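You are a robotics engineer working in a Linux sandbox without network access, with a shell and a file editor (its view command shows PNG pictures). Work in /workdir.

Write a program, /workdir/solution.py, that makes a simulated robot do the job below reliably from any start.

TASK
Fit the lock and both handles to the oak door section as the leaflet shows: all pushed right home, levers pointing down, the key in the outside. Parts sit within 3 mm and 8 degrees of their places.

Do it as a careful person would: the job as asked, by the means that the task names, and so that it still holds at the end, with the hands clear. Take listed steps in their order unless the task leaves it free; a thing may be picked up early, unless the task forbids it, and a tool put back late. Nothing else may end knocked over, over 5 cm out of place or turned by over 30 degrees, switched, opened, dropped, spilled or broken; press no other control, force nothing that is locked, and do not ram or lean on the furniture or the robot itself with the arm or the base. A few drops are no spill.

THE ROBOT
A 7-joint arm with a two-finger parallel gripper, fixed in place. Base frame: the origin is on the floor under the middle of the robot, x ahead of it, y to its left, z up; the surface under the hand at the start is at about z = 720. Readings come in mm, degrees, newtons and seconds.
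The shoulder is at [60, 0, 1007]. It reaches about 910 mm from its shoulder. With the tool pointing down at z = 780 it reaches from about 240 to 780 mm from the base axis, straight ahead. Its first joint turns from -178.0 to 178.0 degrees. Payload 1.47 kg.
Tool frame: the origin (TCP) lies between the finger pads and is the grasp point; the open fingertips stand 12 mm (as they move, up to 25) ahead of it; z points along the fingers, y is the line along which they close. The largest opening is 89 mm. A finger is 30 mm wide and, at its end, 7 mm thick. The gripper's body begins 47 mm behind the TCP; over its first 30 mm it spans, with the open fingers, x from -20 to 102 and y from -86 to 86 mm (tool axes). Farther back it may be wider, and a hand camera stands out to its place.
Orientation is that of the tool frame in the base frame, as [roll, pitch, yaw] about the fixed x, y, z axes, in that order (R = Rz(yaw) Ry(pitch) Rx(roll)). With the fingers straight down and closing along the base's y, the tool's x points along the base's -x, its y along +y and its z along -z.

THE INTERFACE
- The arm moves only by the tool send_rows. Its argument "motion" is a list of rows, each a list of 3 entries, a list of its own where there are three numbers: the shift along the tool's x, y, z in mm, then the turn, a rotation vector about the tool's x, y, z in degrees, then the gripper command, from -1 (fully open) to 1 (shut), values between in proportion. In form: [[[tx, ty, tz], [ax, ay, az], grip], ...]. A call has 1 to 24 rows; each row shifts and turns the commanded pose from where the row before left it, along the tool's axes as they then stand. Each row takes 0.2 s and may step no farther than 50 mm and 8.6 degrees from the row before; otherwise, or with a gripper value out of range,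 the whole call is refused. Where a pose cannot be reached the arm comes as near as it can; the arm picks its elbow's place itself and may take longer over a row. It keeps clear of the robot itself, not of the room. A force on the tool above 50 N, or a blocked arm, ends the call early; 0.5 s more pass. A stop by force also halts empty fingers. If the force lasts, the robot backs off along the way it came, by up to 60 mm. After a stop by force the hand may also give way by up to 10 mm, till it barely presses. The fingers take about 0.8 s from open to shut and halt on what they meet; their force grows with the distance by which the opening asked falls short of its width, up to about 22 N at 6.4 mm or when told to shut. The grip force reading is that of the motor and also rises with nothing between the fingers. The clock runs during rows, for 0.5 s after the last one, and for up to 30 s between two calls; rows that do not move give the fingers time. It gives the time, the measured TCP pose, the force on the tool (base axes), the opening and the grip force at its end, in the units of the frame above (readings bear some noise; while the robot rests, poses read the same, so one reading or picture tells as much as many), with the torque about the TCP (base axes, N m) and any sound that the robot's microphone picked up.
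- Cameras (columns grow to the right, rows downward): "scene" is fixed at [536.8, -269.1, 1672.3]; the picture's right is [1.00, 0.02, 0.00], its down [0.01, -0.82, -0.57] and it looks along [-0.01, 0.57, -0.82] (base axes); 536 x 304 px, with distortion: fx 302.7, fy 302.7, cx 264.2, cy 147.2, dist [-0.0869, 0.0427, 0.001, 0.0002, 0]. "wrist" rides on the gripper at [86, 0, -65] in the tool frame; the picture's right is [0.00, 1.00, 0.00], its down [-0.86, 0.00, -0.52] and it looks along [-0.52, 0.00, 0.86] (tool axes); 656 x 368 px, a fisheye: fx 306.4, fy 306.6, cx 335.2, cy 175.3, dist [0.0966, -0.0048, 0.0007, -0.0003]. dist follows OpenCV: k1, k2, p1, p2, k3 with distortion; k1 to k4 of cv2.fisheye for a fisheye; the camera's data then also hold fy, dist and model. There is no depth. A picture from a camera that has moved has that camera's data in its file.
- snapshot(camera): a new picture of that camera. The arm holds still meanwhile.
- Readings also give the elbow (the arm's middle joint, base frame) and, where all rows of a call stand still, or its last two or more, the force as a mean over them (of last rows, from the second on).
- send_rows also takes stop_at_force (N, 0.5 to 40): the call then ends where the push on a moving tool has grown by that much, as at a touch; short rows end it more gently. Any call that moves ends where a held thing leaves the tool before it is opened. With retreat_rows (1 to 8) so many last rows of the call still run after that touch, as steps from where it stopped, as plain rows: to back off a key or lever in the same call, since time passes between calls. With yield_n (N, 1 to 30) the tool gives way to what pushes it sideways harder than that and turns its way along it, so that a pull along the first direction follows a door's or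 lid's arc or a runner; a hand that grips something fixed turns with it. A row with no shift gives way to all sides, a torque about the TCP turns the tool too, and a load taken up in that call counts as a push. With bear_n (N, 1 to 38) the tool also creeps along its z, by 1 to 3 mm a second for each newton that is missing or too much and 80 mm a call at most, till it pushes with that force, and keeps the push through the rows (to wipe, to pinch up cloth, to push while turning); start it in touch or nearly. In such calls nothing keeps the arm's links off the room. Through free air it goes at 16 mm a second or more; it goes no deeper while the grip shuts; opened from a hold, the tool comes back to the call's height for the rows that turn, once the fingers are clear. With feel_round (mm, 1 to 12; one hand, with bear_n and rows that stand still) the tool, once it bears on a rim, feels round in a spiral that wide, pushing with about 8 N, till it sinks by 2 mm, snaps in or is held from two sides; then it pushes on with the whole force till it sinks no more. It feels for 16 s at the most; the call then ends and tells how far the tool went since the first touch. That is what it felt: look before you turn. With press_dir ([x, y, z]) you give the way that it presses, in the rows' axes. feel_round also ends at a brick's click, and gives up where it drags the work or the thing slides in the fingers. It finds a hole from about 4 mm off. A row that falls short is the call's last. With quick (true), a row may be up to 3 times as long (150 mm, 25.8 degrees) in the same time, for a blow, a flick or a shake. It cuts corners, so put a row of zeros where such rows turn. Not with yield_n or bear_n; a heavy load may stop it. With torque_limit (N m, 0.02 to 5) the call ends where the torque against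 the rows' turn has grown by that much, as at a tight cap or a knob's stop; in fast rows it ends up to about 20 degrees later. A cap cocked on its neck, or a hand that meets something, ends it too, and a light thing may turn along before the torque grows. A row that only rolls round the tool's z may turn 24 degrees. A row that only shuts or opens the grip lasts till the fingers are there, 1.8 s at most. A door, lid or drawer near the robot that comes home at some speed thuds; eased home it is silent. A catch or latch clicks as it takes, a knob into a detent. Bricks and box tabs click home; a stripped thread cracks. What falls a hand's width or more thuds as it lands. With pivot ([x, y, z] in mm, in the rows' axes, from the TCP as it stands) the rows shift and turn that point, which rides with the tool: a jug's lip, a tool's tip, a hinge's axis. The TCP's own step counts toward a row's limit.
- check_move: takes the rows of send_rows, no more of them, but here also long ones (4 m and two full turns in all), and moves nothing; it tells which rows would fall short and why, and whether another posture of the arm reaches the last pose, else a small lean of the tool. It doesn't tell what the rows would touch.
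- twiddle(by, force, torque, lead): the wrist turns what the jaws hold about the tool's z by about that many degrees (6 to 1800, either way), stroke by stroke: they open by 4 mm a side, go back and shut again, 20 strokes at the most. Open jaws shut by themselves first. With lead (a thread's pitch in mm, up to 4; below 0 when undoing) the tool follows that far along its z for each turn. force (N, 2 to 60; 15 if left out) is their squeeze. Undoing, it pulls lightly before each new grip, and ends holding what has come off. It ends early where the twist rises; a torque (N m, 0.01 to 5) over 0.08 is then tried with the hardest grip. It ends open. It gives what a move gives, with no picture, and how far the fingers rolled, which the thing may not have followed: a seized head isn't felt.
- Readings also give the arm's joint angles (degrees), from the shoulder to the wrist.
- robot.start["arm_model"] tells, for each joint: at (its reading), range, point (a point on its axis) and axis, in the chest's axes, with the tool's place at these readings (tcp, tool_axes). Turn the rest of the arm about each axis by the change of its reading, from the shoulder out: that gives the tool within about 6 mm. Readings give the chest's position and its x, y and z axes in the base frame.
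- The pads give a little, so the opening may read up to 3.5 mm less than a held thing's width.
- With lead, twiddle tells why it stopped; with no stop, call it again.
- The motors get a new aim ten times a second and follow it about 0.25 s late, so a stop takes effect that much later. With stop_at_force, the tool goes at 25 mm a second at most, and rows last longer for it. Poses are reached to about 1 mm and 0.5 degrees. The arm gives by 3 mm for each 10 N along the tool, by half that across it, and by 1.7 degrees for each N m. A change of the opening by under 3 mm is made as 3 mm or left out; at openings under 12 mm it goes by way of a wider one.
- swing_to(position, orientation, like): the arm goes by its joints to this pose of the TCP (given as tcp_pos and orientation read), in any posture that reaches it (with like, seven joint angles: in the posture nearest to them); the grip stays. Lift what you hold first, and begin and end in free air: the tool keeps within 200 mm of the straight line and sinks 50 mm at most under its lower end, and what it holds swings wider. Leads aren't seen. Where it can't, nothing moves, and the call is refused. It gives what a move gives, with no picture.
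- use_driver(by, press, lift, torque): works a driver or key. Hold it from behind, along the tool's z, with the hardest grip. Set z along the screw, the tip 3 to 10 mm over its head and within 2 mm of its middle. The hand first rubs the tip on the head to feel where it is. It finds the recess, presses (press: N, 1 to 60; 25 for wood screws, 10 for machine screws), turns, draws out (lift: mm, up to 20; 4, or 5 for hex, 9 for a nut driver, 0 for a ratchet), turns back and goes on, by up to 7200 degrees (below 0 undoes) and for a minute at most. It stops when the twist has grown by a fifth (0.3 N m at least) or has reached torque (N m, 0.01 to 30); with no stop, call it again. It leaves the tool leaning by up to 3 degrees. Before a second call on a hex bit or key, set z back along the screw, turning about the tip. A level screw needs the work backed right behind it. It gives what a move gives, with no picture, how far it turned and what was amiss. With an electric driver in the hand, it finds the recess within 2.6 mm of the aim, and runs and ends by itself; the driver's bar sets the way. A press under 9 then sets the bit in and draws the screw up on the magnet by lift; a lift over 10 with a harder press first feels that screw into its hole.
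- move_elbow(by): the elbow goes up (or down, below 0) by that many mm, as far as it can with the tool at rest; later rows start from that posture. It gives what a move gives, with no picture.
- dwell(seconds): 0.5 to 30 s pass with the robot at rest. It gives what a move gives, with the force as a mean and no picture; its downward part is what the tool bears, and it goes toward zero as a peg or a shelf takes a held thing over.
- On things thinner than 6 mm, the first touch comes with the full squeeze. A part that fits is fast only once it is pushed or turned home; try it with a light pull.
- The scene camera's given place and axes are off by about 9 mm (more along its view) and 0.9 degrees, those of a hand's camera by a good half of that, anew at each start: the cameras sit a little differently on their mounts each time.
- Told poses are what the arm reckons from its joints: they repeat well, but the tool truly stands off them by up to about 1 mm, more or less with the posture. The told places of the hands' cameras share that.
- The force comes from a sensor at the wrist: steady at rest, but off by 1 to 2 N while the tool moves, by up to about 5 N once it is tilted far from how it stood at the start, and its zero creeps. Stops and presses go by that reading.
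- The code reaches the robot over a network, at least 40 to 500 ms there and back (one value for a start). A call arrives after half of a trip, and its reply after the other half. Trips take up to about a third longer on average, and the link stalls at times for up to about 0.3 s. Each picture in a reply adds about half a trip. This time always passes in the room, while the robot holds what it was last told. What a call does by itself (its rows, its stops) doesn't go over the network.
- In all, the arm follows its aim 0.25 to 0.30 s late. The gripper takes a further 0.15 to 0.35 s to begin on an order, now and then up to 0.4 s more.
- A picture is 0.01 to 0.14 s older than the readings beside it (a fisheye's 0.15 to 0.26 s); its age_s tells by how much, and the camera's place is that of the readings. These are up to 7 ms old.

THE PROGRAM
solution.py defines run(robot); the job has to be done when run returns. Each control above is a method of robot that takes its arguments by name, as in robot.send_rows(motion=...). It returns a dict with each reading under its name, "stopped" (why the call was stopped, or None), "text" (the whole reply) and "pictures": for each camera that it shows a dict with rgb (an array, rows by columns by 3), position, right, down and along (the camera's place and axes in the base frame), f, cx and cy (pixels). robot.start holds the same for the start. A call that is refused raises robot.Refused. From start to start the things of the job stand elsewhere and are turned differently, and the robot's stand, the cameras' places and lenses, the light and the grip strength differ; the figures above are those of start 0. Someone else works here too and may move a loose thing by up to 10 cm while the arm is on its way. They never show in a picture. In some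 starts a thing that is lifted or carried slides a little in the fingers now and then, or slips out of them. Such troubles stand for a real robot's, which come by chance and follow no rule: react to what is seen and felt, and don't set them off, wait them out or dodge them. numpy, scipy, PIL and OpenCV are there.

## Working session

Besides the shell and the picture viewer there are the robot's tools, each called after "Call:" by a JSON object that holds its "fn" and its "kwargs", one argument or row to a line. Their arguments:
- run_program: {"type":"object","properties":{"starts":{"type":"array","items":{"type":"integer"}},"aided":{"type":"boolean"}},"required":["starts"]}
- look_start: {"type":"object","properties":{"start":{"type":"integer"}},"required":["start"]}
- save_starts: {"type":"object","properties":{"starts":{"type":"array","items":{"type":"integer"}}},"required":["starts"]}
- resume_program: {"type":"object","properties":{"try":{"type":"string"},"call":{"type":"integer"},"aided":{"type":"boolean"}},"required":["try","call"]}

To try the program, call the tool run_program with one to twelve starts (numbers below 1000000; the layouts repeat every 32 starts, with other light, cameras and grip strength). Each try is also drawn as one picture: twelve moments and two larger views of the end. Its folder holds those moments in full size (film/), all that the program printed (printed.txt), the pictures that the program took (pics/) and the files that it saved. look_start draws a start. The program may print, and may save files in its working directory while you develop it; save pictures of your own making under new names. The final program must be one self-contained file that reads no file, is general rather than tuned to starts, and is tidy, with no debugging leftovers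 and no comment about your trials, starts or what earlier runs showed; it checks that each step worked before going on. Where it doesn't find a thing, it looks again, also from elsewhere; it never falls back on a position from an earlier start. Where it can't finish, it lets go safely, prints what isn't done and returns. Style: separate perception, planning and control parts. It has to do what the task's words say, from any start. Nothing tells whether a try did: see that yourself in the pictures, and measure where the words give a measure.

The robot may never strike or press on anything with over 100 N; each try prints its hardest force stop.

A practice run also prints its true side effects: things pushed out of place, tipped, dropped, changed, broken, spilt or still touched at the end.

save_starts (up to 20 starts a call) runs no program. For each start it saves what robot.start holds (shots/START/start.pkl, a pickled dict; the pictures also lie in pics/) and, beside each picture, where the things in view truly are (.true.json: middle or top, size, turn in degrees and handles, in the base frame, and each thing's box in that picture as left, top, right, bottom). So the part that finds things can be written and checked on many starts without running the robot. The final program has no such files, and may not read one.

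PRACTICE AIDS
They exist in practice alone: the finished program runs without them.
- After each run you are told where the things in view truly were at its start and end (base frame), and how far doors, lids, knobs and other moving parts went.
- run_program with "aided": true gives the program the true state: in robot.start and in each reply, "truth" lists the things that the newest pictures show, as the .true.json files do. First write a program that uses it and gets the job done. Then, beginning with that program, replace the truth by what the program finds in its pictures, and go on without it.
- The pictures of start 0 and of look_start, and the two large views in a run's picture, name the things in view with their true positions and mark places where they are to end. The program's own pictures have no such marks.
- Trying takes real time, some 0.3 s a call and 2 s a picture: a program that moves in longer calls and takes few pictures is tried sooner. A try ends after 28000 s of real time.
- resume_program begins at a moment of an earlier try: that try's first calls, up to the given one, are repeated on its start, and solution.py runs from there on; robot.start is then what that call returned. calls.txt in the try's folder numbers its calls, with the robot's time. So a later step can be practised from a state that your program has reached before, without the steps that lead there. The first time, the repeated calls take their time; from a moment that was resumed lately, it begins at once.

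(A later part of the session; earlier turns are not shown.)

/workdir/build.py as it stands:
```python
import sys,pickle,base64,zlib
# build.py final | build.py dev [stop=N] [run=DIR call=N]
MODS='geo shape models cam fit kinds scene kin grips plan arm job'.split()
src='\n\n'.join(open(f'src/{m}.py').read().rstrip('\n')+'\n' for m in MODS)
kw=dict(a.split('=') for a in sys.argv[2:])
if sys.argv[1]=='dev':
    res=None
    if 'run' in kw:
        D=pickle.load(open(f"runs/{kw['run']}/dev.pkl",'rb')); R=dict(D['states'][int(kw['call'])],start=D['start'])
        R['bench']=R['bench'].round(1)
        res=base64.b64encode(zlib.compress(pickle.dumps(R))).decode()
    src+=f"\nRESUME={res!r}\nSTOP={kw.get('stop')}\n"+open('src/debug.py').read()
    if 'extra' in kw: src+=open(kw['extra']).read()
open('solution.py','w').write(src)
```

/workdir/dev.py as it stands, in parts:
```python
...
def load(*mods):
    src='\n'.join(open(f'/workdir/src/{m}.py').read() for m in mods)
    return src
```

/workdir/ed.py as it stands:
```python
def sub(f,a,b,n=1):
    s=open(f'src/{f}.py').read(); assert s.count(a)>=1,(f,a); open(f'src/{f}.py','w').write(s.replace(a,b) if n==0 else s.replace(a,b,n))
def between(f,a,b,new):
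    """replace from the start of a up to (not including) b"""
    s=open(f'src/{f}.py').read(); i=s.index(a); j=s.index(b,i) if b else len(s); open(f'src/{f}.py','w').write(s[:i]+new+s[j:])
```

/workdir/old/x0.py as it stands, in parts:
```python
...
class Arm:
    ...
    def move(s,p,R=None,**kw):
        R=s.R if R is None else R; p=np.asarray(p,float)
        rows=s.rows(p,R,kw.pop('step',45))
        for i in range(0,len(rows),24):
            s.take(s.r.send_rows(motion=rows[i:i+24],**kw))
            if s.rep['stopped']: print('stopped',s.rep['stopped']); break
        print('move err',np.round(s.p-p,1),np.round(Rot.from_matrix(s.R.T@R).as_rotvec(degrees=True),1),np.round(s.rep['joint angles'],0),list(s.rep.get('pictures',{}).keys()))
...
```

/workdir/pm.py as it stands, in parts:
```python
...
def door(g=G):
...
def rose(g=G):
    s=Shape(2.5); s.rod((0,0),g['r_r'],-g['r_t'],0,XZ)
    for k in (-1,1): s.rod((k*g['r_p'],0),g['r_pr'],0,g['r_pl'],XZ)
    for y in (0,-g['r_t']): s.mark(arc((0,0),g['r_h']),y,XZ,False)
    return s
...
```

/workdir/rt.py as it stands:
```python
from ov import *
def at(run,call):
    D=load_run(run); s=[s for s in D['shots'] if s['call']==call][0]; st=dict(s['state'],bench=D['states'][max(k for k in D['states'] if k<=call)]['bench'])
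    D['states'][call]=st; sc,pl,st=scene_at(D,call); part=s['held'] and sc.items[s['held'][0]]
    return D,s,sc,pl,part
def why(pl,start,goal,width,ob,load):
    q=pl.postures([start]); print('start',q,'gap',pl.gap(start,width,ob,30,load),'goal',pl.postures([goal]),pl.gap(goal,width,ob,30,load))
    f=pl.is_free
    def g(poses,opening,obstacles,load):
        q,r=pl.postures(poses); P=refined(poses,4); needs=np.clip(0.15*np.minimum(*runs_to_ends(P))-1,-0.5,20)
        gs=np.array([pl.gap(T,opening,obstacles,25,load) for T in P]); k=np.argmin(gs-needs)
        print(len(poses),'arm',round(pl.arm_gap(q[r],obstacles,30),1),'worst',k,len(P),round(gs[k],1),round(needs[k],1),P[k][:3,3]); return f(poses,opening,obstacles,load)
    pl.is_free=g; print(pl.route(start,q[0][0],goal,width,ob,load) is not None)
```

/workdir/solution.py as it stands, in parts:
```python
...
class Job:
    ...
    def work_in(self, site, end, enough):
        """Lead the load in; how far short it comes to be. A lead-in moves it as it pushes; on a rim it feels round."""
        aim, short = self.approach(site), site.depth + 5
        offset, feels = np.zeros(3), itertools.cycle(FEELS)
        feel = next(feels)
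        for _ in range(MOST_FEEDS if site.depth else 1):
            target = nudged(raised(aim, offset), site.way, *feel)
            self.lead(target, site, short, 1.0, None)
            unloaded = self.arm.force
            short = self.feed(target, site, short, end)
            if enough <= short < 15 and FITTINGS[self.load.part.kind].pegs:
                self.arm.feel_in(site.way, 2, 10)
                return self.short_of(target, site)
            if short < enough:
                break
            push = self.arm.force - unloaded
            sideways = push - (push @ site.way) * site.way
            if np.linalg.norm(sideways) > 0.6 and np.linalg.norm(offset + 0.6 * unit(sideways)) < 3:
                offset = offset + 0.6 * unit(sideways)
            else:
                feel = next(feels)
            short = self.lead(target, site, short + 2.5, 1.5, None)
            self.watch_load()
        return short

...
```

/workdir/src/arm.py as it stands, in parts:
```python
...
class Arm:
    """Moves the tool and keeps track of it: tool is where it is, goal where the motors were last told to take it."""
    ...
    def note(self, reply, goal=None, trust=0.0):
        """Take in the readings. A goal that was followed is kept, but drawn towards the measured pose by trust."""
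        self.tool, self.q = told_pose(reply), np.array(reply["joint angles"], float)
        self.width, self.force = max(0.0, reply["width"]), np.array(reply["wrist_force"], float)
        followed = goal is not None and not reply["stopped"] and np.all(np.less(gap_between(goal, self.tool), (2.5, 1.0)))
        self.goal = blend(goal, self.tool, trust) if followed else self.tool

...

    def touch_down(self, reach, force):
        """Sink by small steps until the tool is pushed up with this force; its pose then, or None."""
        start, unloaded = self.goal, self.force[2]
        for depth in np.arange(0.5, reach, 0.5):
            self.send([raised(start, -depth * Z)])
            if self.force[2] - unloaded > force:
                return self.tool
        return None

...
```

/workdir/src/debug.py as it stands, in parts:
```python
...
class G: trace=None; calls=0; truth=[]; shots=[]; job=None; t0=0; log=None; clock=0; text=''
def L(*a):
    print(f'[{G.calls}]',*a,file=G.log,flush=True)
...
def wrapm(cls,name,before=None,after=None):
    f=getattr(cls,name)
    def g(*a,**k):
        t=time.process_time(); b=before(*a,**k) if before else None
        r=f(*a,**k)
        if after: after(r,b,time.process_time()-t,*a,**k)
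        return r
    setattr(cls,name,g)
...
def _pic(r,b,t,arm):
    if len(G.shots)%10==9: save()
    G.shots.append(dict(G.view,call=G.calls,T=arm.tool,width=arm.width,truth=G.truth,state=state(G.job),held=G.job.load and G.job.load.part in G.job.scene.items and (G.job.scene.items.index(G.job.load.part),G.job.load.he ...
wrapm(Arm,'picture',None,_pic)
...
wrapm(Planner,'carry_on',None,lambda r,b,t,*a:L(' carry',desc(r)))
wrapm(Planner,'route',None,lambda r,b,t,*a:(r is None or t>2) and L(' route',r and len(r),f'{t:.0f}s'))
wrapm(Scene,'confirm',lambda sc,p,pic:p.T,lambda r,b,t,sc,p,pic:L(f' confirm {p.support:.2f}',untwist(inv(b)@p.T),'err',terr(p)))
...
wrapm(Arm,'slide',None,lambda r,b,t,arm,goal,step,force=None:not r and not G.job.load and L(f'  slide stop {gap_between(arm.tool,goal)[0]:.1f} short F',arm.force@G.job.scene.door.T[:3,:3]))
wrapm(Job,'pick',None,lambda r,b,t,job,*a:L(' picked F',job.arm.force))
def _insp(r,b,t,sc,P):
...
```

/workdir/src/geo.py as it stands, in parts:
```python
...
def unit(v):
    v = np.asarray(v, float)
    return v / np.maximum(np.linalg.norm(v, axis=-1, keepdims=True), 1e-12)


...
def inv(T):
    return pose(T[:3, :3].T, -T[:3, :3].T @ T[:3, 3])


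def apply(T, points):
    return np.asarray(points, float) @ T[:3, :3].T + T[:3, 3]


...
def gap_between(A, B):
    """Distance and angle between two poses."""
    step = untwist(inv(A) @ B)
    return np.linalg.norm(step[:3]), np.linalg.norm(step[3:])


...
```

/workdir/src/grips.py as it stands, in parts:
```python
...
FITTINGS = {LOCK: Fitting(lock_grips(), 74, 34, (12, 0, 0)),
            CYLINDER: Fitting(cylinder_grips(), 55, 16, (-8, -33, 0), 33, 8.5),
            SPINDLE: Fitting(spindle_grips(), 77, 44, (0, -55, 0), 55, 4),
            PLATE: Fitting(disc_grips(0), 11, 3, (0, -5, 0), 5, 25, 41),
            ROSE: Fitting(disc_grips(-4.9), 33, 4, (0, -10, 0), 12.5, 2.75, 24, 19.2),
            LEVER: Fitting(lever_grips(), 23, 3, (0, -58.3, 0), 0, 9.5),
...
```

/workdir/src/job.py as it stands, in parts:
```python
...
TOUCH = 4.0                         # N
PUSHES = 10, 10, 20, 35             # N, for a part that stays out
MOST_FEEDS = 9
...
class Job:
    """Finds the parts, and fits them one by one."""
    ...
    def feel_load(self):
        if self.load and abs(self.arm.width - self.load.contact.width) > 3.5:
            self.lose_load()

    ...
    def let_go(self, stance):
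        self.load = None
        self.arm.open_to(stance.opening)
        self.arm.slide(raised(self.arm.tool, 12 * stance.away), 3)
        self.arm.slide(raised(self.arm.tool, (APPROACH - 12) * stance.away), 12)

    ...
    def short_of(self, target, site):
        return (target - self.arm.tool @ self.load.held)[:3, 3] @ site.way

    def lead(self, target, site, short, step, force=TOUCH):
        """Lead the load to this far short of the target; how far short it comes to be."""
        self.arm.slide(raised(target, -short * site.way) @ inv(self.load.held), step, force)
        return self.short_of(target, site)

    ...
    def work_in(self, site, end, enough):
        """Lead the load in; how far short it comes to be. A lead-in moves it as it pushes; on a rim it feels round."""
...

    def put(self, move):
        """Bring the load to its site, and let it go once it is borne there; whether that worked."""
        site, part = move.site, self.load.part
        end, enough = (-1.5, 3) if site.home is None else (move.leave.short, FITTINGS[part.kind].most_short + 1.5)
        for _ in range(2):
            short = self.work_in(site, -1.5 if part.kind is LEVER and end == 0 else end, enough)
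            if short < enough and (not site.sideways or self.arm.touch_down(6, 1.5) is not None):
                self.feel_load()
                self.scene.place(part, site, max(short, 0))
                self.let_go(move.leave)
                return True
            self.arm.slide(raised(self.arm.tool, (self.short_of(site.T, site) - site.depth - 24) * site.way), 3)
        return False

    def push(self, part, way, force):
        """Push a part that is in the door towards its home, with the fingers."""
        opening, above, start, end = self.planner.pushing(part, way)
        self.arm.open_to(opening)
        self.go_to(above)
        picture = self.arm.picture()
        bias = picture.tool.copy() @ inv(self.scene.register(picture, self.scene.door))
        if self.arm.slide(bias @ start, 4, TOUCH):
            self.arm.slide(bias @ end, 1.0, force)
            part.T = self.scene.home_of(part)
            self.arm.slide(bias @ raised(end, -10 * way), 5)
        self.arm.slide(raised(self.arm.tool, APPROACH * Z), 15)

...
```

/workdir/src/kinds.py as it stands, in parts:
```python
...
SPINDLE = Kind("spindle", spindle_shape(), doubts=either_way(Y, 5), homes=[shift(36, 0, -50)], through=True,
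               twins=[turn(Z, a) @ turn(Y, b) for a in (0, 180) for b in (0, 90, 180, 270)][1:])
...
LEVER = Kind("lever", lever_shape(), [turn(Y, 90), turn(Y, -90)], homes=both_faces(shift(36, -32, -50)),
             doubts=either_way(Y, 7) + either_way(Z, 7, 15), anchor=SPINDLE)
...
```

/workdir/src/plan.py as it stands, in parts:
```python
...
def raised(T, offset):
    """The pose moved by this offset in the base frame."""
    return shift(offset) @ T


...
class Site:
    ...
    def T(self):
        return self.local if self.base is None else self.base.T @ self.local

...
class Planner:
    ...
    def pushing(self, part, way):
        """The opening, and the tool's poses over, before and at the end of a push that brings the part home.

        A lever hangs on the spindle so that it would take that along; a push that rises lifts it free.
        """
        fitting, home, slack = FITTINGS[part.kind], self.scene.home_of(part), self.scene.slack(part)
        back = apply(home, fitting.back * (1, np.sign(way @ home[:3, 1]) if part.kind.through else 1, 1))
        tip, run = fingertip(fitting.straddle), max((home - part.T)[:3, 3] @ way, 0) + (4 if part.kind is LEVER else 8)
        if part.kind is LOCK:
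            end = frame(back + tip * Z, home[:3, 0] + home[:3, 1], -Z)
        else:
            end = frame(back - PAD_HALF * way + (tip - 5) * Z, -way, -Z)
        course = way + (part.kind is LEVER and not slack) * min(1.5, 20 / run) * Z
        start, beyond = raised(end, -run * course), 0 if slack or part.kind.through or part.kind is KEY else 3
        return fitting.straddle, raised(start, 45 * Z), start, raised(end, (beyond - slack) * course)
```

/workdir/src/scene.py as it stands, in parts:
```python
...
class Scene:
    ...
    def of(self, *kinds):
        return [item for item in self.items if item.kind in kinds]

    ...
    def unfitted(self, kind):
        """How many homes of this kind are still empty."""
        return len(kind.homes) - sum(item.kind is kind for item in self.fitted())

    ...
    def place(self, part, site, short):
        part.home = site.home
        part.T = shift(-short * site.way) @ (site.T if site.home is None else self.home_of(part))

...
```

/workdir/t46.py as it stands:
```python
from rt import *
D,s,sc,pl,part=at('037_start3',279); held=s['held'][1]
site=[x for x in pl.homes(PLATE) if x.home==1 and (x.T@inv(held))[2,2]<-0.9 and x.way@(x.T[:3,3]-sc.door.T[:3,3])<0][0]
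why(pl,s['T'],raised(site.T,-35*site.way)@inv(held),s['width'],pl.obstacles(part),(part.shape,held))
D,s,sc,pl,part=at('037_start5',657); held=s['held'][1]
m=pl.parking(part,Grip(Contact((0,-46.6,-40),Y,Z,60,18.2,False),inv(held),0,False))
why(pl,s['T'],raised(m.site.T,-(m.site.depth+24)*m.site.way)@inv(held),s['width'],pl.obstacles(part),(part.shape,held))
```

```bash
cd /workdir; cat > x26.py <<'EOF'

_feed=Job.feed
def tr(job):
    rep=job.arm.robot.r.snapshot(camera='scene'); G.calls+=1
    o=''
    for t in rep.get('truth') or []:
        if t['name'] in('square spindle','steel lever'):
            c=apply(inv(job.scene.door.T),t['centre'])
            if np.abs(c).max()<140: o+=f" {t['name'][:3]} {c.round(1)} t{t['tilt']}"
    return o
def feed(self,target,site,short,end):
    if self.load.part.kind is not LEVER or site.home is None: return _feed(self,target,site,short,end)
    short=_feed(self,target,site,short,10)
    if short>12: return short
    for s in np.arange(9,-2,-1.0):
        short=self.lead(target,site,s,1.0,None)
        L(f'   s {s} {short:.1f} F',self.arm.force@self.scene.door.T[:3,:3],tr(self))
    return short
Job.feed=feed
_slide=Arm.slide
def slide(arm,goal,step,force=None):
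    r=_slide(arm,goal,step,force)
    if step==1.0 and force and force>=10:
        L('   pushed, gap',(goal-arm.tool)[:3,3]@G.job.scene.door.T[:3,:3],'F',arm.force@G.job.scene.door.T[:3,:3],tr(G.job))
    return r
Arm.slide=slide
_adv2=Job.advance
def adv(job,part):
    _adv2(job,part); raise KeyError('stop')
Job.advance=adv
EOF
python3 build.py dev run=037_start6 call=498 extra=x26.py
```

```text
(no output)
```

Call:
{"fn": "resume_program", "kwargs": {
  "try": "runs/037_start6",
  "call": 498,
  "aided": true
}}

```text
start 6: the program ran to its end; ended at 1420 s after 163 calls; force stops 0; side effects: none; picture: runs/038_start6/film.png
truly, at the start (base frame, mm): sash lock middle [274.0, 582.0, 772.0], turned -68.0 degrees; square spindle middle [721.0, 185.0, 747.0], turned -44.0 degrees; lock cylinder middle [675.0, 124.0, 751.0], turned -44.0 degrees; lever rose middle [143.0, 404.0, 745.0], turned -155.0 degrees; keyhole plate middle [300.0, 490.0, 754.0], turned -68.0 degrees; steel lever middle [191.0, 427.0, 791.0], turned 112.0 degrees; lever rose middle [763.0, 86.0, 745.0], turned 120.0 degrees; keyhole plate middle [601.0, 169.0, 754.0], turned -44.0 degrees; steel lever middle [428.0, 207.0, 729.0], turned -8.0 degrees; door key middle [614.0, 79.0, 747.0], turned -44.0 degrees; lock board middle [265.0, 524.0, 752.0], turned -68.0 degrees
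truly, at the end (base frame, mm): sash lock middle [442.0, 364.0, 879.0], turned -45.0 degrees; square spindle middle [466.0, 391.0, 860.0], turned 135.0 degrees; lock cylinder middle [414.0, 337.0, 860.0], turned -45.0 degrees; lever rose middle [452.0, 404.0, 860.0], turned 137.0 degrees; keyhole plate middle [395.0, 356.0, 859.0], turned -44.0 degrees; steel lever middle [512.0, 344.0, 803.0], turned -46.0 degrees; lever rose middle [482.0, 375.0, 860.0], turned -45.0 degrees; keyhole plate middle [434.0, 318.0, 859.0], turned -45.0 degrees; steel lever middle [428.0, 207.0, 729.0], turned -8.0 degrees; door key middle [614.0, 79.0, 747.0], turned -44.0 degrees; lock board middle [264.0, 524.0, 752.0], turned -68.0 degrees
truly, parts that move: brown sample box lid flap turns from 90 (shut) to 0 (open) degrees: 0 at the start, 0 to 0 on the way, 0 at the end
Not fitted: lever, key.
assemble
    self.advance(part)
    ~~~~~~~~~~~~^^^^^^
  File "solution.py", line 2229, in adv
    _adv2(job,part); raise KeyError('stop')
                     ^^^^^^^^^^^^^^^^^^^^^^
KeyError: 'stop'
```

```bash
cd /workdir; ./lg 038_start6 | cut -c1-200 | sed 's/keyhol[01] [^ ]* [^ ]*//g; s/rose[01] [^ ]* [^ ]*//g; s/lock0 [^ ]* [^ ]*//g; s/cylind0 [^ ]* [^ ]*//g' | head -50
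```

```text
[498] == lever at [-134.  222.   72.] clock 0 cpu 2 wall 0
[507]  review 3 lever 0.53 d0.7/0 0s
[507]  plan HOME0 c0.0 take 0/38 0.0 leave 0/-81 0.0 sh0 1s
[521]  picked F [-0.2  0.9 -1.1]
[521]  carry HOME0 c0.0 take - leave 0/-82 0.0 sh0
[531]   touch 0.6 1.40 
[535]   aim [-0.3  0.1  1.5] [ 0.1 -0.   0.1]
[537]   aim [-0.2 -0.1  1.7] [ 0.1 -0.   0. ]
[540]   lead 10.0 -> 10.1 F [ 0.6  0.5 -1.7] off [-0.2 -0.1  1.7]
[542]    s 9.0 8.9 F [ 0.7  0.6 -1.6]  squ [ 35.2   3.8 -50.1] t0 ste [  36.6  -65.5 -104.1] t2
[544]    s 8.0 7.5 F [ 0.4  0.6 -1.6]  squ [ 35.2   5.2 -50.1] t0 ste [  35.9  -64.8 -104.1] t2
[546]    s 7.0 6.7 F [ 0.   0.4 -1.7]  squ [ 35.2   5.2 -50.1] t0 ste [  35.9  -63.4 -104.1] t2
[548]    s 6.0 5.2 F [ 0.7  0.6 -2.4]  squ [ 35.2   6.6 -50.1] t0 ste [  35.9  -62.  -104.1] t2
[550]    s 5.0 5.5 F [ 0.6  0.7 -2.3]  squ [ 35.2   6.6 -50.1] t0 ste [  35.9  -62.  -104.1] t2
[552]    s 4.0 3.3 F [ 0.8  0.9 -2. ]  squ [ 35.2   9.5 -50.1] t0 ste [  36.6  -59.8 -104.1] t2
[554]    s 3.0 3.5 F [ 0.8  0.6 -1.7]  squ [ 35.2   9.5 -50.1] t0 ste [  35.9  -60.6 -104.1] t2
[555]   lead 2.0 -> 2.9 F [ 1.3 -1.6 -2. ] off [-0.2 -0.1  1.7]
[556]    s 2.0 2.9 F [ 1.3 -1.6 -2. ]  squ [ 35.2   9.5 -50.1] t0 ste [  36.6  -59.8 -103.1] t2
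[557]   lead 1.0 -> 2.9 F [ 0.6 -3.3 -1.1] off [-0.2 -0.1  1.7]
[558]    s 1.0 2.9 F [ 0.6 -3.3 -1.1]  squ [ 35.2   9.5 -50.1] t0 ste [  36.6  -59.8 -103.1] t2
[559]   lead 0.0 -> 2.9 F [-0.1 -4.2 -0.9] off [-0.2 -0.1  1.7]
[560]    s 0.0 2.9 F [-0.1 -4.2 -0.9]  squ [ 35.2   9.5 -50.1] t0 ste [  36.6  -59.8 -104.1] t2
[561]   lead -1.0 -> 2.8 F [ 0.7 -8.1 -1.7] off [-0.2 -0.1  1.7]
[562]    s -1.0 2.8 F [ 0.7 -8.1 -1.7]  squ [ 35.2   9.5 -50.1] t1 ste [  35.9  -60.6 -103.1] t2
[566]   touch 1.5 0.20 
[570]  push lever 10
[577]    pushed, gap [0.7 2.8 0.2] F [ 0.9 -3.9 -1.3]  ste [  35.9  -62.  -104.1] t0
[588]  inspect 4 lever0 0.54 -1.2(1.2)     spindl0 0.49 9.8(9.5)   PROUD 
[588]  push spindle 10
[593]    pushed, gap [-0.2 -3.3 -0. ] F [0.6 5.3 0.3]  ste [  35.9  -63.4 -107.1] t6
[606]  inspect 4 lever0 0.44 -7.1(-4.5)     spindl0 0.49 3.5(3.1)   PROUD
[606]  push spindle 10
[611]    pushed, gap [ 0.  -3.  -0.4] F [0.5 5.2 0.2]  ste [  35.9  -63.4 -107.1] t6
[624]  inspect 4 lever0 0.50 -7.9(-4.5)     spindl0 0.50 3.0(2.4)   PROUD
[624]  push spindle 20
[629]    pushed, gap [-0.2 -2.6 -0.2] F [ 0.4  4.2 -0. ]  squ [ 35.2   2.4 -50.1] t2 ste [  35.1  -64.1 -107.1] t6
[642]  inspect 4 lever0 0.51 -8.1(-5.2)     spindl0 0.51 2.4(2.4)   PROU
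[642]  push spindle 35
[647]    pushed, gap [ 0.1 -2.2  0.1] F [0.9 3.5 0.1]  ste [  35.9  -64.8 -107.1] t6
[660]  inspect 4 lever0 0.50 -8.6(-5.2)     spindl0 0.52 2.1(1.7)   PROUD
[661] Traceback (most recent call last):
[661] END clock 1420 cpu 18 wall 355
```

```bash
cd /workdir; cat > e4.py <<'EOF'
from ed import *
sub('src/arm.py','''        followed = goal is not None and not reply["stopped"] and np.all(np.less(gap_between(goal, self.tool), (2.5, 1.0)))
''','''        give = np.array([2.5, 1.0]) + np.array([0.8, 0.2]) * max(0, np.linalg.norm(self.force) - 2)
        followed = goal is not None and not reply["stopped"] and np.all(gap_between(goal, self.tool) < give)
''')
sub('src/arm.py','''    def touch_down(self, reach, force):''','''    def press(self, goal, force):
        """Push straight on to the goal, making up for how the arm gives, or until the push has grown by force; then ease off."""
        way, unloaded, aim = unit((goal - self.goal)[:3, 3]), self.force, goal
        for _ in range(5):
            left = force - max(0, (unloaded - self.force) @ way)
            if left < 1 or not self.slide(aim, 1.0, left) or (goal - self.tool)[:3, 3] @ way < 0.5:
                break
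            aim = raised(self.goal, ((goal - self.tool)[:3, 3] @ way) * way)
        self.slide(self.tool, 2)

    def touch_down(self, reach, force):''')
between('src/job.py','    def put(self, move):','    def push(self, part, way, force):','''    def put(self, move):
        """Bring the load to its site, and let it go once it is borne there; whether that worked.

        The spindle slides more easily than the first lever goes on, so that lever is pressed home while it bears on it.
        """
        site, part = move.site, self.load.part
        end, enough = (-1.5, 3) if site.home is None else (move.leave.short, FITTINGS[part.kind].most_short + 1.5)
        lever = part.kind is LEVER and site.home is not None
        first_lever = lever and self.scene.unfitted(LEVER) == 2
        for _ in range(2):
            short = self.work_in(site, 15, 17) if first_lever else self.work_in(site, end, enough)
            if first_lever and short < 17 and self.arm.touch_down(6, 2) is not None or lever and short < enough:
                self.arm.press(raised(self.arm.tool, (short - end + 3) * (site.way + 0.04 * first_lever * Z)), 10)
                short = self.short_of(site.T, site)
            if short < enough and (not site.sideways or self.arm.touch_down(6, 1.5) is not None):
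                self.feel_load()
                self.scene.place(part, site, max(short, 0))
                self.let_go(move.leave)
                return True
            self.arm.slide(raised(self.arm.tool, (self.short_of(site.T, site) - site.depth - 24) * site.way), 3)
        return False

''')
sub('src/job.py','''            self.arm.slide(bias @ end, 1.0, force)
''','''            self.arm.press(bias @ end, force)
''')
sub('src/job.py','PUSHES = 10, 10, 20, 35 ','PUSHES = 10, 10, 16, 25 ')
sub('src/plan.py','''        course = way + (part.kind is LEVER and not slack) * min(1.5, 20 / run) * Z
''','''        rise = 0.15 if self.scene.unfitted(LEVER) else min(1.5, 20 / run)
        course = way + (part.kind is LEVER and not slack) * rise * Z
''')
EOF
cat ed.py; python3 e4.py; grep -n "def put" -A8 src/job.py | head -30; grep -n "def push" src/job.py
```

```text
def sub(f,a,b,n=1):
    s=open(f'src/{f}.py').read(); assert s.count(a)>=1,(f,a); open(f'src/{f}.py','w').write(s.replace(a,b) if n==0 else s.replace(a,b,n))
def between(f,a,b,new):
    """replace from the start of a up to (not including) b"""
    s=open(f'src/{f}.py').read(); i=s.index(a); j=s.index(b,i) if b else len(s); open(f'src/{f}.py','w').write(s[:i]+new+s[j:])
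224:    def put(self, move):
225-        """Bring the load to its site, and let it go once it is borne there; whether that worked."""
226-        site, part = move.site, self.load.part
227-        end, enough = (-1.5, 3) if site.home is None else (move.leave.short, FITTINGS[part.kind].most_short + 1.5)
228-        for _ in range(2):
229-            short = self.work_in(site, -1.5 if part.kind is LEVER and end == 0 else end, enough)
230-            if short < enough and (not site.sideways or self.arm.touch_down(6, 1.5) is not None):
231-                self.feel_load()
232-                self.scene.place(part, site, max(short, 0))
238:    def push(self, part, way, force):Traceback (most recent call last):
  File "/workdir/e4.py", line 2, in <module>
    sub('src/arm.py','''        followed = goal is not None and not reply["stopped"] and np.all(np.less(gap_between(goal, self.tool), (2.5, 1.0)))
    ~~~^^^^^^^^^^^^^^^^^^^^^^^^^^^^^^^^^^^^^^^^^^^^^^^^^^^^^^^^^^^^^^^^^^^^^^^^^^^^^^^^^^^^^^^^^^^^^^^^^^^^^^^^^^^^^^^^^^^^^^^^^^^^^^^^^^^^^^^^^^^
    ''','''        give = np.array([2.5, 1.0]) + np.array([0.8, 0.2]) * max(0, np.linalg.norm(self.force) - 2)
    ^^^^^^^^^^^^^^^^^^^^^^^^^^^^^^^^^^^^^^^^^^^^^^^^^^^^^^^^^^^^^^^^^^^^^^^^^^^^^^^^^^^^^^^^^^^^^^^^^^^^^^^^^^
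            followed = goal is not None and not reply["stopped"] and np.all(gap_between(goal, self.tool) < give)
            ^^^^^^^^^^^^^^^^^^^^^^^^^^^^^^^^^^^^^^^^^^^^^^^^^^^^^^^^^^^^^^^^^^^^^^^^^^^^^^^^^^^^^^^^^^^^^^^^^^^^
    ''')
    ^^^^
  File "/workdir/ed.py", line 2, in sub
    s=open(f'src/{f}.py').read(); assert s.count(a)>=1,(f,a); open(f'src/{f}.py','w').write(s.replace(a,b) if n==0 else s.replace(a,b,n))
      ~~~~^^^^^^^^^^^^^^^
FileNotFoundError: [Errno 2] No such file or directory: 'src/src/arm.py.py'
```

```bash
cd /workdir; sed -i "s#'src/\([a-z]*\).py'#'\1'#" e4.py; python3 e4.py
python3 - <<'EOF'
from ed import *
sub('debug',"(r is None or t>2) and L(' route',r and len(r),f'{t:.0f}s'))","(r is None or t>2) and L(' route',r and len(r),f'{t:.0f}s','q',a[2]))")
sub('debug',"wrapm(Job,'pick',","wrapm(Arm,'press',lambda arm,*a:(arm.tool,arm.force),lambda r,b,t,arm,goal,force:L(f'  press {force} moved',(arm.tool-b[0])[:3,3]@G.job.scene.door.T[:3,:3],'left',(goal-arm.tool)[:3,3]@G.job.scene.door.T[:3,:3]))\nwrapm(Job,'pick',")
sub('debug',"G.shots.append(dict(G.view,call=G.calls,T=arm.tool,","G.shots.append(dict(G.view,call=G.calls,q=arm.q,T=arm.tool,")
EOF
cat > x26.py <<'EOF'

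def tr(job):
    rep=job.arm.robot.r.snapshot(camera='scene'); G.calls+=1
    o=''
    for t in rep.get('truth') or []:
        if t['name'] in('square spindle','steel lever'):
            c=apply(inv(job.scene.door.T),t['centre'])
            if np.abs(c).max()<140: o+=f" {t['name'][:3]} {c.round(1)} t{t['tilt']}"
    return o
_slide=Arm.slide
def slide(arm,goal,step,force=None):
    r=_slide(arm,goal,step,force)
    if step==1.0 and force and force!=4:
        L('   pushed',r,'gap',(goal-arm.tool)[:3,3]@G.job.scene.door.T[:3,:3],'F',arm.force@G.job.scene.door.T[:3,:3],tr(G.job))
    return r
Arm.slide=slide
_adv2=Job.advance
def adv(job,part):
    _adv2(job,part)
    if MODE:
        # drag the lever out with the spindle, push it back and see
        sp=job.scene.of(SPINDLE)[0]
    raise KeyError('stop')
Job.advance=adv
MODE=0
EOF
python3 build.py dev run=037_start6 call=498 extra=x26.py
```

```text
(no output)
```

Call:
{"fn": "resume_program", "kwargs": {
  "try": "runs/037_start6",
  "call": 498,
  "aided": true
}}

```text
start 6: the program ran to its end; ended at 1227 s after 90 calls; force stops 0; side effects: none; picture: runs/039_start6/film.png
truly, at the start (base frame, mm): sash lock middle [274.0, 582.0, 772.0], turned -68.0 degrees; square spindle middle [721.0, 185.0, 747.0], turned -44.0 degrees; lock cylinder middle [675.0, 124.0, 751.0], turned -44.0 degrees; lever rose middle [143.0, 404.0, 745.0], turned -155.0 degrees; keyhole plate middle [300.0, 490.0, 754.0], turned -68.0 degrees; steel lever middle [191.0, 427.0, 791.0], turned 112.0 degrees; lever rose middle [763.0, 86.0, 745.0], turned 120.0 degrees; keyhole plate middle [601.0, 169.0, 754.0], turned -44.0 degrees; steel lever middle [428.0, 207.0, 729.0], turned -8.0 degrees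; door key middle [614.0, 79.0, 747.0], turned -44.0 degrees; lock board middle [265.0, 524.0, 752.0], turned -68.0 degrees
truly, at the end (base frame, mm): sash lock middle [441.0, 364.0, 879.0], turned -45.0 degrees; square spindle middle [467.0, 389.0, 860.0], turned 136.0 degrees; lock cylinder middle [414.0, 337.0, 860.0], turned -45.0 degrees; lever rose middle [452.0, 404.0, 860.0], turned 137.0 degrees; keyhole plate middle [395.0, 356.0, 859.0], turned -44.0 degrees; steel lever middle [509.0, 349.0, 804.0], turned -45.0 degrees; lever rose middle [482.0, 375.0, 860.0], turned -45.0 degrees; keyhole plate middle [434.0, 318.0, 859.0], turned -45.0 degrees; steel lever middle [428.0, 207.0, 729.0], turned -8.0 degrees; door key middle [614.0, 79.0, 747.0], turned -44.0 degrees; lock board middle [264.0, 524.0, 752.0], turned -68.0 degrees
Not fitted: lever, key.
  done = self.assemble()
  File "solution.py", line 2086, in assemble
    self.advance(part)
    ~~~~~~~~~~~~^^^^^^
  File "solution.py", line 2244, in adv
    raise KeyError('stop')
KeyError: 'stop'
```

```bash
cd /workdir; cat > lv <<'EOF'
#!/bin/bash
./lg "$@" | sed 's/keyhol[01] [^ ]* [^ ]*//g; s/rose[01] [^ ]* [^ ]*//g; s/lock0 [^ ]* [^ ]*//g; s/cylind0 [^ ]* [^ ]*//g; s/  */ /g' | cut -c1-170
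EOF
chmod +x lv; W=400 ./lv 039_start6 | head -50
```

```text
[498] == lever at [-134. 222. 72.] clock 0 cpu 2 wall 0
[507] review 3 lever 0.53 d0.8/0 1s
[507] plan HOME0 c0.0 take 0/38 0.0 leave 0/-81 0.0 sh0 1s
[521] picked F [-0.2 0.9 -1.1]
[521] carry HOME0 c0.0 take - leave 0/-81 0.0 sh0
[533] touch 0.6 3.20 
[537] aim [-0.4 0. 0.1] [ 0.1 -0. 0.1]
[539] aim [ 0.2 -0. 0.3] [ 0.2 -0. 0.1]
[542] lead 15.0 -> 15.6 F [ 0.5 0.5 -1. ] off [ 0.2 -0. 0.3]
[548] touch 2 2.20 
[550] pushed True gap [ 0.4 3.6 -0.4] F [ 1.6 -4.7 -0.1] squ [ 35.2 -0.4 -50.1] t2 ste [ 35.9 -60.6 -104.1] t1
[552] pushed True gap [ 0.6 7. -0.2] F [ 1.2 -8. -0.6] squ [ 35.2 -0.4 -50.1] t2 ste [ 35.9 -60.6 -104.1] t1
[554] pushed False gap [ 0.5 10.4 0.1] F [ 0.8 -0.4 0. ] squ [ 35.2 -0.4 -50.1] t2 ste [ 35.9 -60.6 -104.1] t1
[555] press 10 moved [-0.3 15. 0.6] left [0.3 3.6 0.1]
[558] touch 1.5 0.70 
[562] push lever 10
[569] pushed True gap [ 0.3 3.2 -0.4] F [ 0.3 -4. 0.8] ste [ 36.6 -59.8 -105.1] t2
[571] pushed True gap [ 0.5 5.7 -1. ] F [ 0.8 -6.4 0.8] ste [ 35.9 -60.6 -104.1] t1
[573] pushed True gap [ 0.5 8.1 -0.8] F [ 0.2 -8.3 0.8] ste [ 36.6 -61.3 -104.1] t1
[574] slide stop 2.7 short F [ 0.6 -0.6 -0.3]
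[575] pushed False gap [0. 2.7 0.5] F [ 0.6 -0.6 -0.3] ste [ 35.9 -60.6 -105.1] t1
[576] press 10 moved [-0.5 4. 2.9] left [ 0.5 3. -1.7]
[587] inspect 4 lever0 0.52 -0.5(0.5) spindl0 0.44 0.0(-0.4) PROUD [] LOST [] 2s
[588] Traceback (most recent call last):
[588] END clock 1226 cpu 7 wall 195
```

```bash
cd /workdir; python3 build.py dev run=037_start6 call=498 extra=x26.py; sed -i 's/first_lever = lever and self.scene.unfitted(LEVER) == 2/first_lever = False/; s/^            target = nudged(raised(aim, offset), site.way, \*feel)/            target = nudged(raised(aim, offset + 1.2 * Z), site.way, *feel)/' solution.py; grep -n "first_lever = False\|1.2 \* Z" solution.py
```

```text
1984:            target = nudged(raised(aim, offset + 1.2 * Z), site.way, *feel)
2011:        first_lever = False
```

Call:
{"fn": "resume_program", "kwargs": {
  "try": "runs/037_start6",
  "call": 498,
  "aided": true
}}

```text
start 6: the program ran to its end; ended at 1326 s after 128 calls; force stops 0; side effects: none; picture: runs/040_start6/film.png
truly, at the start (base frame, mm): sash lock middle [274.0, 582.0, 772.0], turned -68.0 degrees; square spindle middle [721.0, 185.0, 747.0], turned -44.0 degrees; lock cylinder middle [675.0, 124.0, 751.0], turned -44.0 degrees; lever rose middle [143.0, 404.0, 745.0], turned -155.0 degrees; keyhole plate middle [300.0, 490.0, 754.0], turned -68.0 degrees; steel lever middle [191.0, 427.0, 791.0], turned 112.0 degrees; lever rose middle [763.0, 86.0, 745.0], turned 120.0 degrees; keyhole plate middle [601.0, 169.0, 754.0], turned -44.0 degrees; steel lever middle [428.0, 207.0, 729.0], turned -8.0 degrees; door key middle [614.0, 79.0, 747.0], turned -44.0 degrees; lock board middle [265.0, 524.0, 752.0], turned -68.0 degrees
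truly, at the end (base frame, mm): sash lock middle [442.0, 364.0, 879.0], turned -45.0 degrees; square spindle middle [467.0, 389.0, 860.0], turned 135.0 degrees; lock cylinder middle [414.0, 337.0, 860.0], turned -45.0 degrees; lever rose middle [452.0, 404.0, 860.0], turned 137.0 degrees; keyhole plate middle [395.0, 356.0, 859.0], turned -44.0 degrees; steel lever middle [508.0, 348.0, 804.0], turned -45.0 degrees; lever rose middle [482.0, 375.0, 860.0], turned -45.0 degrees; keyhole plate middle [434.0, 318.0, 859.0], turned -45.0 degrees; steel lever middle [428.0, 207.0, 729.0], turned -8.0 degrees; door key middle [614.0, 79.0, 747.0], turned -44.0 degrees; lock board middle [264.0, 524.0, 752.0], turned -68.0 degrees
Not fitted: lever, key.
  done = self.assemble()
  File "solution.py", line 2086, in assemble
    self.advance(part)
    ~~~~~~~~~~~~^^^^^^
  File "solution.py", line 2244, in adv
    raise KeyError('stop')
KeyError: 'stop'
```

```bash
cd /workdir; W=400 ./lv 040_start6 | head -60
```

```text
[498] == lever at [-134. 222. 72.] clock 0 cpu 1 wall 0
[507] review 3 lever 0.54 d0.8/0 0s
[507] plan HOME0 c0.0 take 0/38 0.0 leave 0/-81 0.0 sh0 1s
[521] picked F [-0.2 0.8 -1.2]
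[521] carry HOME0 c0.0 take - leave 0/-82 0.0 sh0
[534] touch 0.6 3.00 
[538] aim [-1. 0.2 0.2] [ 0.1 -0. 0.1]
[540] aim [-0.1 0.1 0.4] [ 0.1 -0. 0.1]
[543] lead 0.0 -> 0.5 F [ 0.3 -0.3 -2.6] off [-0.1 0.1 1.6]
[545] pushed True gap [ 0.2 3.4 -0.2] F [ 1.3 -4.6 -2.9] squ [ 35.9 7.3 -50.1] t1 ste [ 35.9 -60.6 -102.1] t0
[547] pushed True gap [ 0. 6.8 -0.4] F [ 0.4 -7.9 -2. ] squ [ 35.9 7.3 -50.1] t2 ste [ 35.9 -60.6 -102.1] t0
[549] pushed False gap [-0.4 10.1 -0.7] F [ 0.1 -0.7 -1.9] squ [ 35.9 7.3 -50.1] t2 ste [ 36.6 -61.3 -102.1] t0
[550] press 10 moved [-0.1 0.1 0.5] left [ 0.1 3.4 -0.5]
[555] touch 1.5 1.70 
[559] push lever 10
[566] pushed True gap [ 0.8 4. -0.6] F [ 1.1 -4.7 1.1] ste [ 35.2 -58.4 -106.1] t4
[568] pushed True gap [ 0.6 7.2 -1.2] F [ 1.1 -7.7 1.5] ste [ 35.2 -59.8 -105.1] t2
[569] slide stop 3.0 short F [ 0.8 -0.8 -0.3]
[570] pushed False gap [0.5 3. 0.2] F [ 0.8 -0.8 -0.3] ste [ 35.2 -59.8 -105.1] t2
[571] press 10 moved [-0.9 3.7 4. ] left [ 0.8 3.4 -2.7]
[582] inspect 4 lever0 0.55 -0.9(1.2) spindl0 0.50 7.5(6.6) PROUD ['spindle'] LOST [] 2s
[582] push spindle 10
[587] pushed True gap [-0.1 -3.5 -0.4] F [0.8 5.4 0.1] squ [ 35.9 3.1 -50.1] t2 ste [ 35.1 -61.3 -106.1] t5
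[589] pushed True gap [ 0.3 -3.3 -0.2] F [0.4 5.2 0.2] squ [ 35.2 -0.4 -50.1] t2 ste [ 35.9 -64.8 -107.1] t5
[590] press 10 moved [ -0.1 -16.2 -0.2] left [ 0.3 0.4 -0.1]
[603] inspect 4 lever0 0.48 -8.5(-5.9) spindl0 0.48 -0.1(-0.4) PROUD ['lever'] LOST [] 2s
[603] push lever 10
[609] pushed True gap [ 0.2 3.2 -0.7] F [ 0.6 -4.3 0.8] ste [ 35.9 -59.1 -106.1] t3
[611] pushed True gap [ 0.3 6.1 -1.5] F [ 1.1 -7.1 1.2] ste [ 35.9 -60.6 -105.1] t2
[612] slide stop 8.8 short F [ 0.8 -1.3 -0.2]
[613] pushed False gap [ 0.3 8.7 -1.1] F [ 0.8 -1.3 -0.2] ste [ 35.9 -60.6 -105.1] t2
[614] press 10 moved [-0.1 12.2 5.6] left [ 0.2 3.1 -2.5]
[625] inspect 4 lever0 0.53 -0.5(0.5) spindl0 0.48 0.1(-0.4) PROUD [] LOST [] 2s
[626] Traceback (most recent call last):
[626] END clock 1326 cpu 12 wall 304
```

```bash
cd /workdir; ./lg 037_start3 225 300 | head -30; python3 -c "
import pickle;D=pickle.load(open('runs/037_start3/dev.pkl','rb'));print(D['start']['arm_model']['range'])"; python3 t46.py 2>&1 | tail -40
```

```text
[225]   lead 39.0 -> 38.8 F [-0.5  0.1  0.2] off [-0.4  0.1  0.2]
[227]   touch 1.5 0.10 
[231]  push spindle 10
[244]  inspect 2 lock0 0.69 0.0(0.2) cylind0 0.55 0.0(0.4) spindl0 0.54 -0.1(0.5) PROUD [] LOST [] 0s
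[244] == keyhole plate at [ 24. 259.  33.] clock 626 cpu 67 wall 598
[253]  review 3 lock b 0.67 d0.3/0 keyhol 0.54 d0.6/0 rose 0.67 d1.0/1 1s
[253]  plan HOME1 c1.4 take 1/58 0.0 leave 0/92 1.0 sh1 4s
[266]  picked F [-0.2  0.5 -0.6]
[266]  carry HOME1 c0.9 take - leave 1/93 0.9 sh0
[276]   touch 0.6 3.00 
[278]  route None 0s
[278] SETBACK there is no free way
[279]  route None 0s
[279] SETBACK there is no free way
[280]  route None 0s
[280] SETBACK there is no free way
[281]  route None 0s
[281] SETBACK there is no free way
[282]  route None 0s
[282] SETBACK there is no free way
[283]  route None 0s
[283] SETBACK there is no free way
[284]  route None 0s
[284] SETBACK there is no free way
[285]  route None 0s
[285] SETBACK there is no free way
[286]  route None 0s
[286] SETBACK there is no free way
[287]  route None 0s
[287] SETBACK there is no free way
[[-175.0, 175.0], [-116.0, 118.0], [-175.0, 175.0], [-3.0, 181.0], [-175.0, 175.0], [-95.0, 178.0], [-175.0, 175.0]]
start (array([[  1.33,  -9.57,  -0.02, 128.54,  -0.31,  62.13, -88.45]]), array([ True])) gap 24.66829654543525 goal (array([[  2.84, -10.02,   0.01, 143.69,   0.07,  47.52, -87.15]]), array([ True])) 24.3823512463506
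7 arm 30 worst 10 21 19.6 5.9 [454.55  13.97 915.91]
True
start (array([[ 11.98,   8.76,   0.99, 139.11,  10.62,  28.07, 146.  ]]), array([ True])) gap 4.996864132068552 goal (array([[ 52.2 ,  12.88,  -0.02, 138.12,  -0.12,  29.3 ,  22.29]]), array([ True])) 23.230427478053528
39 arm 30 worst 30 53 -17.5 20.0 [398.23 265.08 848.95]
44 arm 30 worst 38 61 -18.1 20.0 [367.86 296.85 919.01]
51 arm 30 worst 11 68 2.6 9.7 [484.8 107.7 870.6]
57 arm 30 worst 11 73 2.5 9.6 [484.8  107.7  870.28]
63 arm 30 worst 11 81 1.3 8.1 [484.8  107.7  860.09]
40 arm 30 worst 28 52 -15.7 20.0 [395.63 252.06 849.01]
44 arm 30 worst 39 62 -13.6 20.0 [362.23 291.31 919.08]
51 arm 30 worst 10 68 5.4 7.9 [479.22 106.28 858.74]
57 arm 30 worst 10 73 4.1 7.9 [480.74 106.67 858.46]
63 arm 30 worst 11 81 3.1 8.1 [481.61 106.89 860.09]
40 arm 30 worst 28 52 -15.7 20.0 [395.63 252.06 849.01]
44 arm 30 worst 39 62 -13.6 20.0 [362.23 291.31 919.08]
51 arm 30 worst 10 68 5.4 7.9 [479.22 106.28 858.74]
57 arm 30 worst 10 73 4.1 7.9 [480.74 106.67 858.46]
63 arm 30 worst 11 81 3.1 8.1 [481.61 106.89 860.09]
False
```

```bash
cd /workdir; cat > solution.py <<'EOF'
def run(robot):
    r=robot.send_rows(motion=[[[0,0,0],[0,0,0],1]])
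    print(r['joint angles'],r['tcp_pos'],r['orientation'],r['elbow'])
EOF
```

```text
(no output)
```

Call:
{"fn": "resume_program", "kwargs": {
  "try": "runs/037_start3",
  "call": 278
}}

```text
start 3: the program ran to its end; ended at 704 s after 1 calls; force stops 0; side effects: lockset plate in is still touched; picture: runs/041_start3/film.png
truly, at the start (base frame, mm): sash lock middle [512.0, 298.0, 772.0], turned -95.0 degrees; square spindle middle [563.0, -392.0, 747.0], turned -89.0 degrees; lock cylinder middle [488.0, -403.0, 751.0], turned -89.0 degrees; lever rose middle [372.0, 133.0, 731.0], turned 95.0 degrees; keyhole plate middle [494.0, 204.0, 754.0], turned -95.0 degrees; steel lever middle [278.0, 54.0, 729.0], turned 40.0 degrees; lever rose middle [265.0, -223.0, 745.0], turned -4.0 degrees; keyhole plate middle [466.0, -318.0, 754.0], turned -89.0 degrees; steel lever middle [364.0, -235.0, 734.0], turned -4.0 degrees; door key middle [413.0, -392.0, 747.0], turned -89.0 degrees; leaflet middle [500.0, 501.0, 838.0], turned 180.0 degrees; lock board middle [478.0, 251.0, 752.0], turned -95.0 degrees
truly, at the end (base frame, mm): sash lock middle [470.0, -55.0, 879.0], turned -90.0 degrees; square spindle middle [506.0, -55.0, 860.0], turned 90.0 degrees; lock cylinder middle [432.0, -55.0, 860.0], turned -90.0 degrees; lever rose middle [372.0, 133.0, 731.0], turned 95.0 degrees; keyhole plate middle [471.0, -3.0, 942.0], turned -90.0 degrees; steel lever middle [278.0, 54.0, 729.0], turned 40.0 degrees; lever rose middle [265.0, -223.0, 745.0], turned -4.0 degrees; keyhole plate middle [466.0, -318.0, 754.0], turned -89.0 degrees; steel lever middle [364.0, -235.0, 734.0], turned -4.0 degrees; door key middle [413.0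, -392.0, 747.0], turned -89.0 degrees; lock board middle [478.0, 251.0, 752.0], turned -95.0 degrees; leaflet middle [723.0, -299.0, 853.0], turned -89.0 degrees; cylinder board middle [447.0, -364.0, 752.0], turned -89.0 degrees
truly, parts that move: brown sample box lid flap turns from 90 (shut) to 0 (open) degrees: 0 at the start, 0 to 0 on the way, 0 at the end
[-97.7, 35.3, 110.4, 126.5, -34.5, 72.2, -60.5] [471.4, 8.3, 958.1] [-178.9, 0.2, 89.9] [88.2, -159.0, 1256.9]
```

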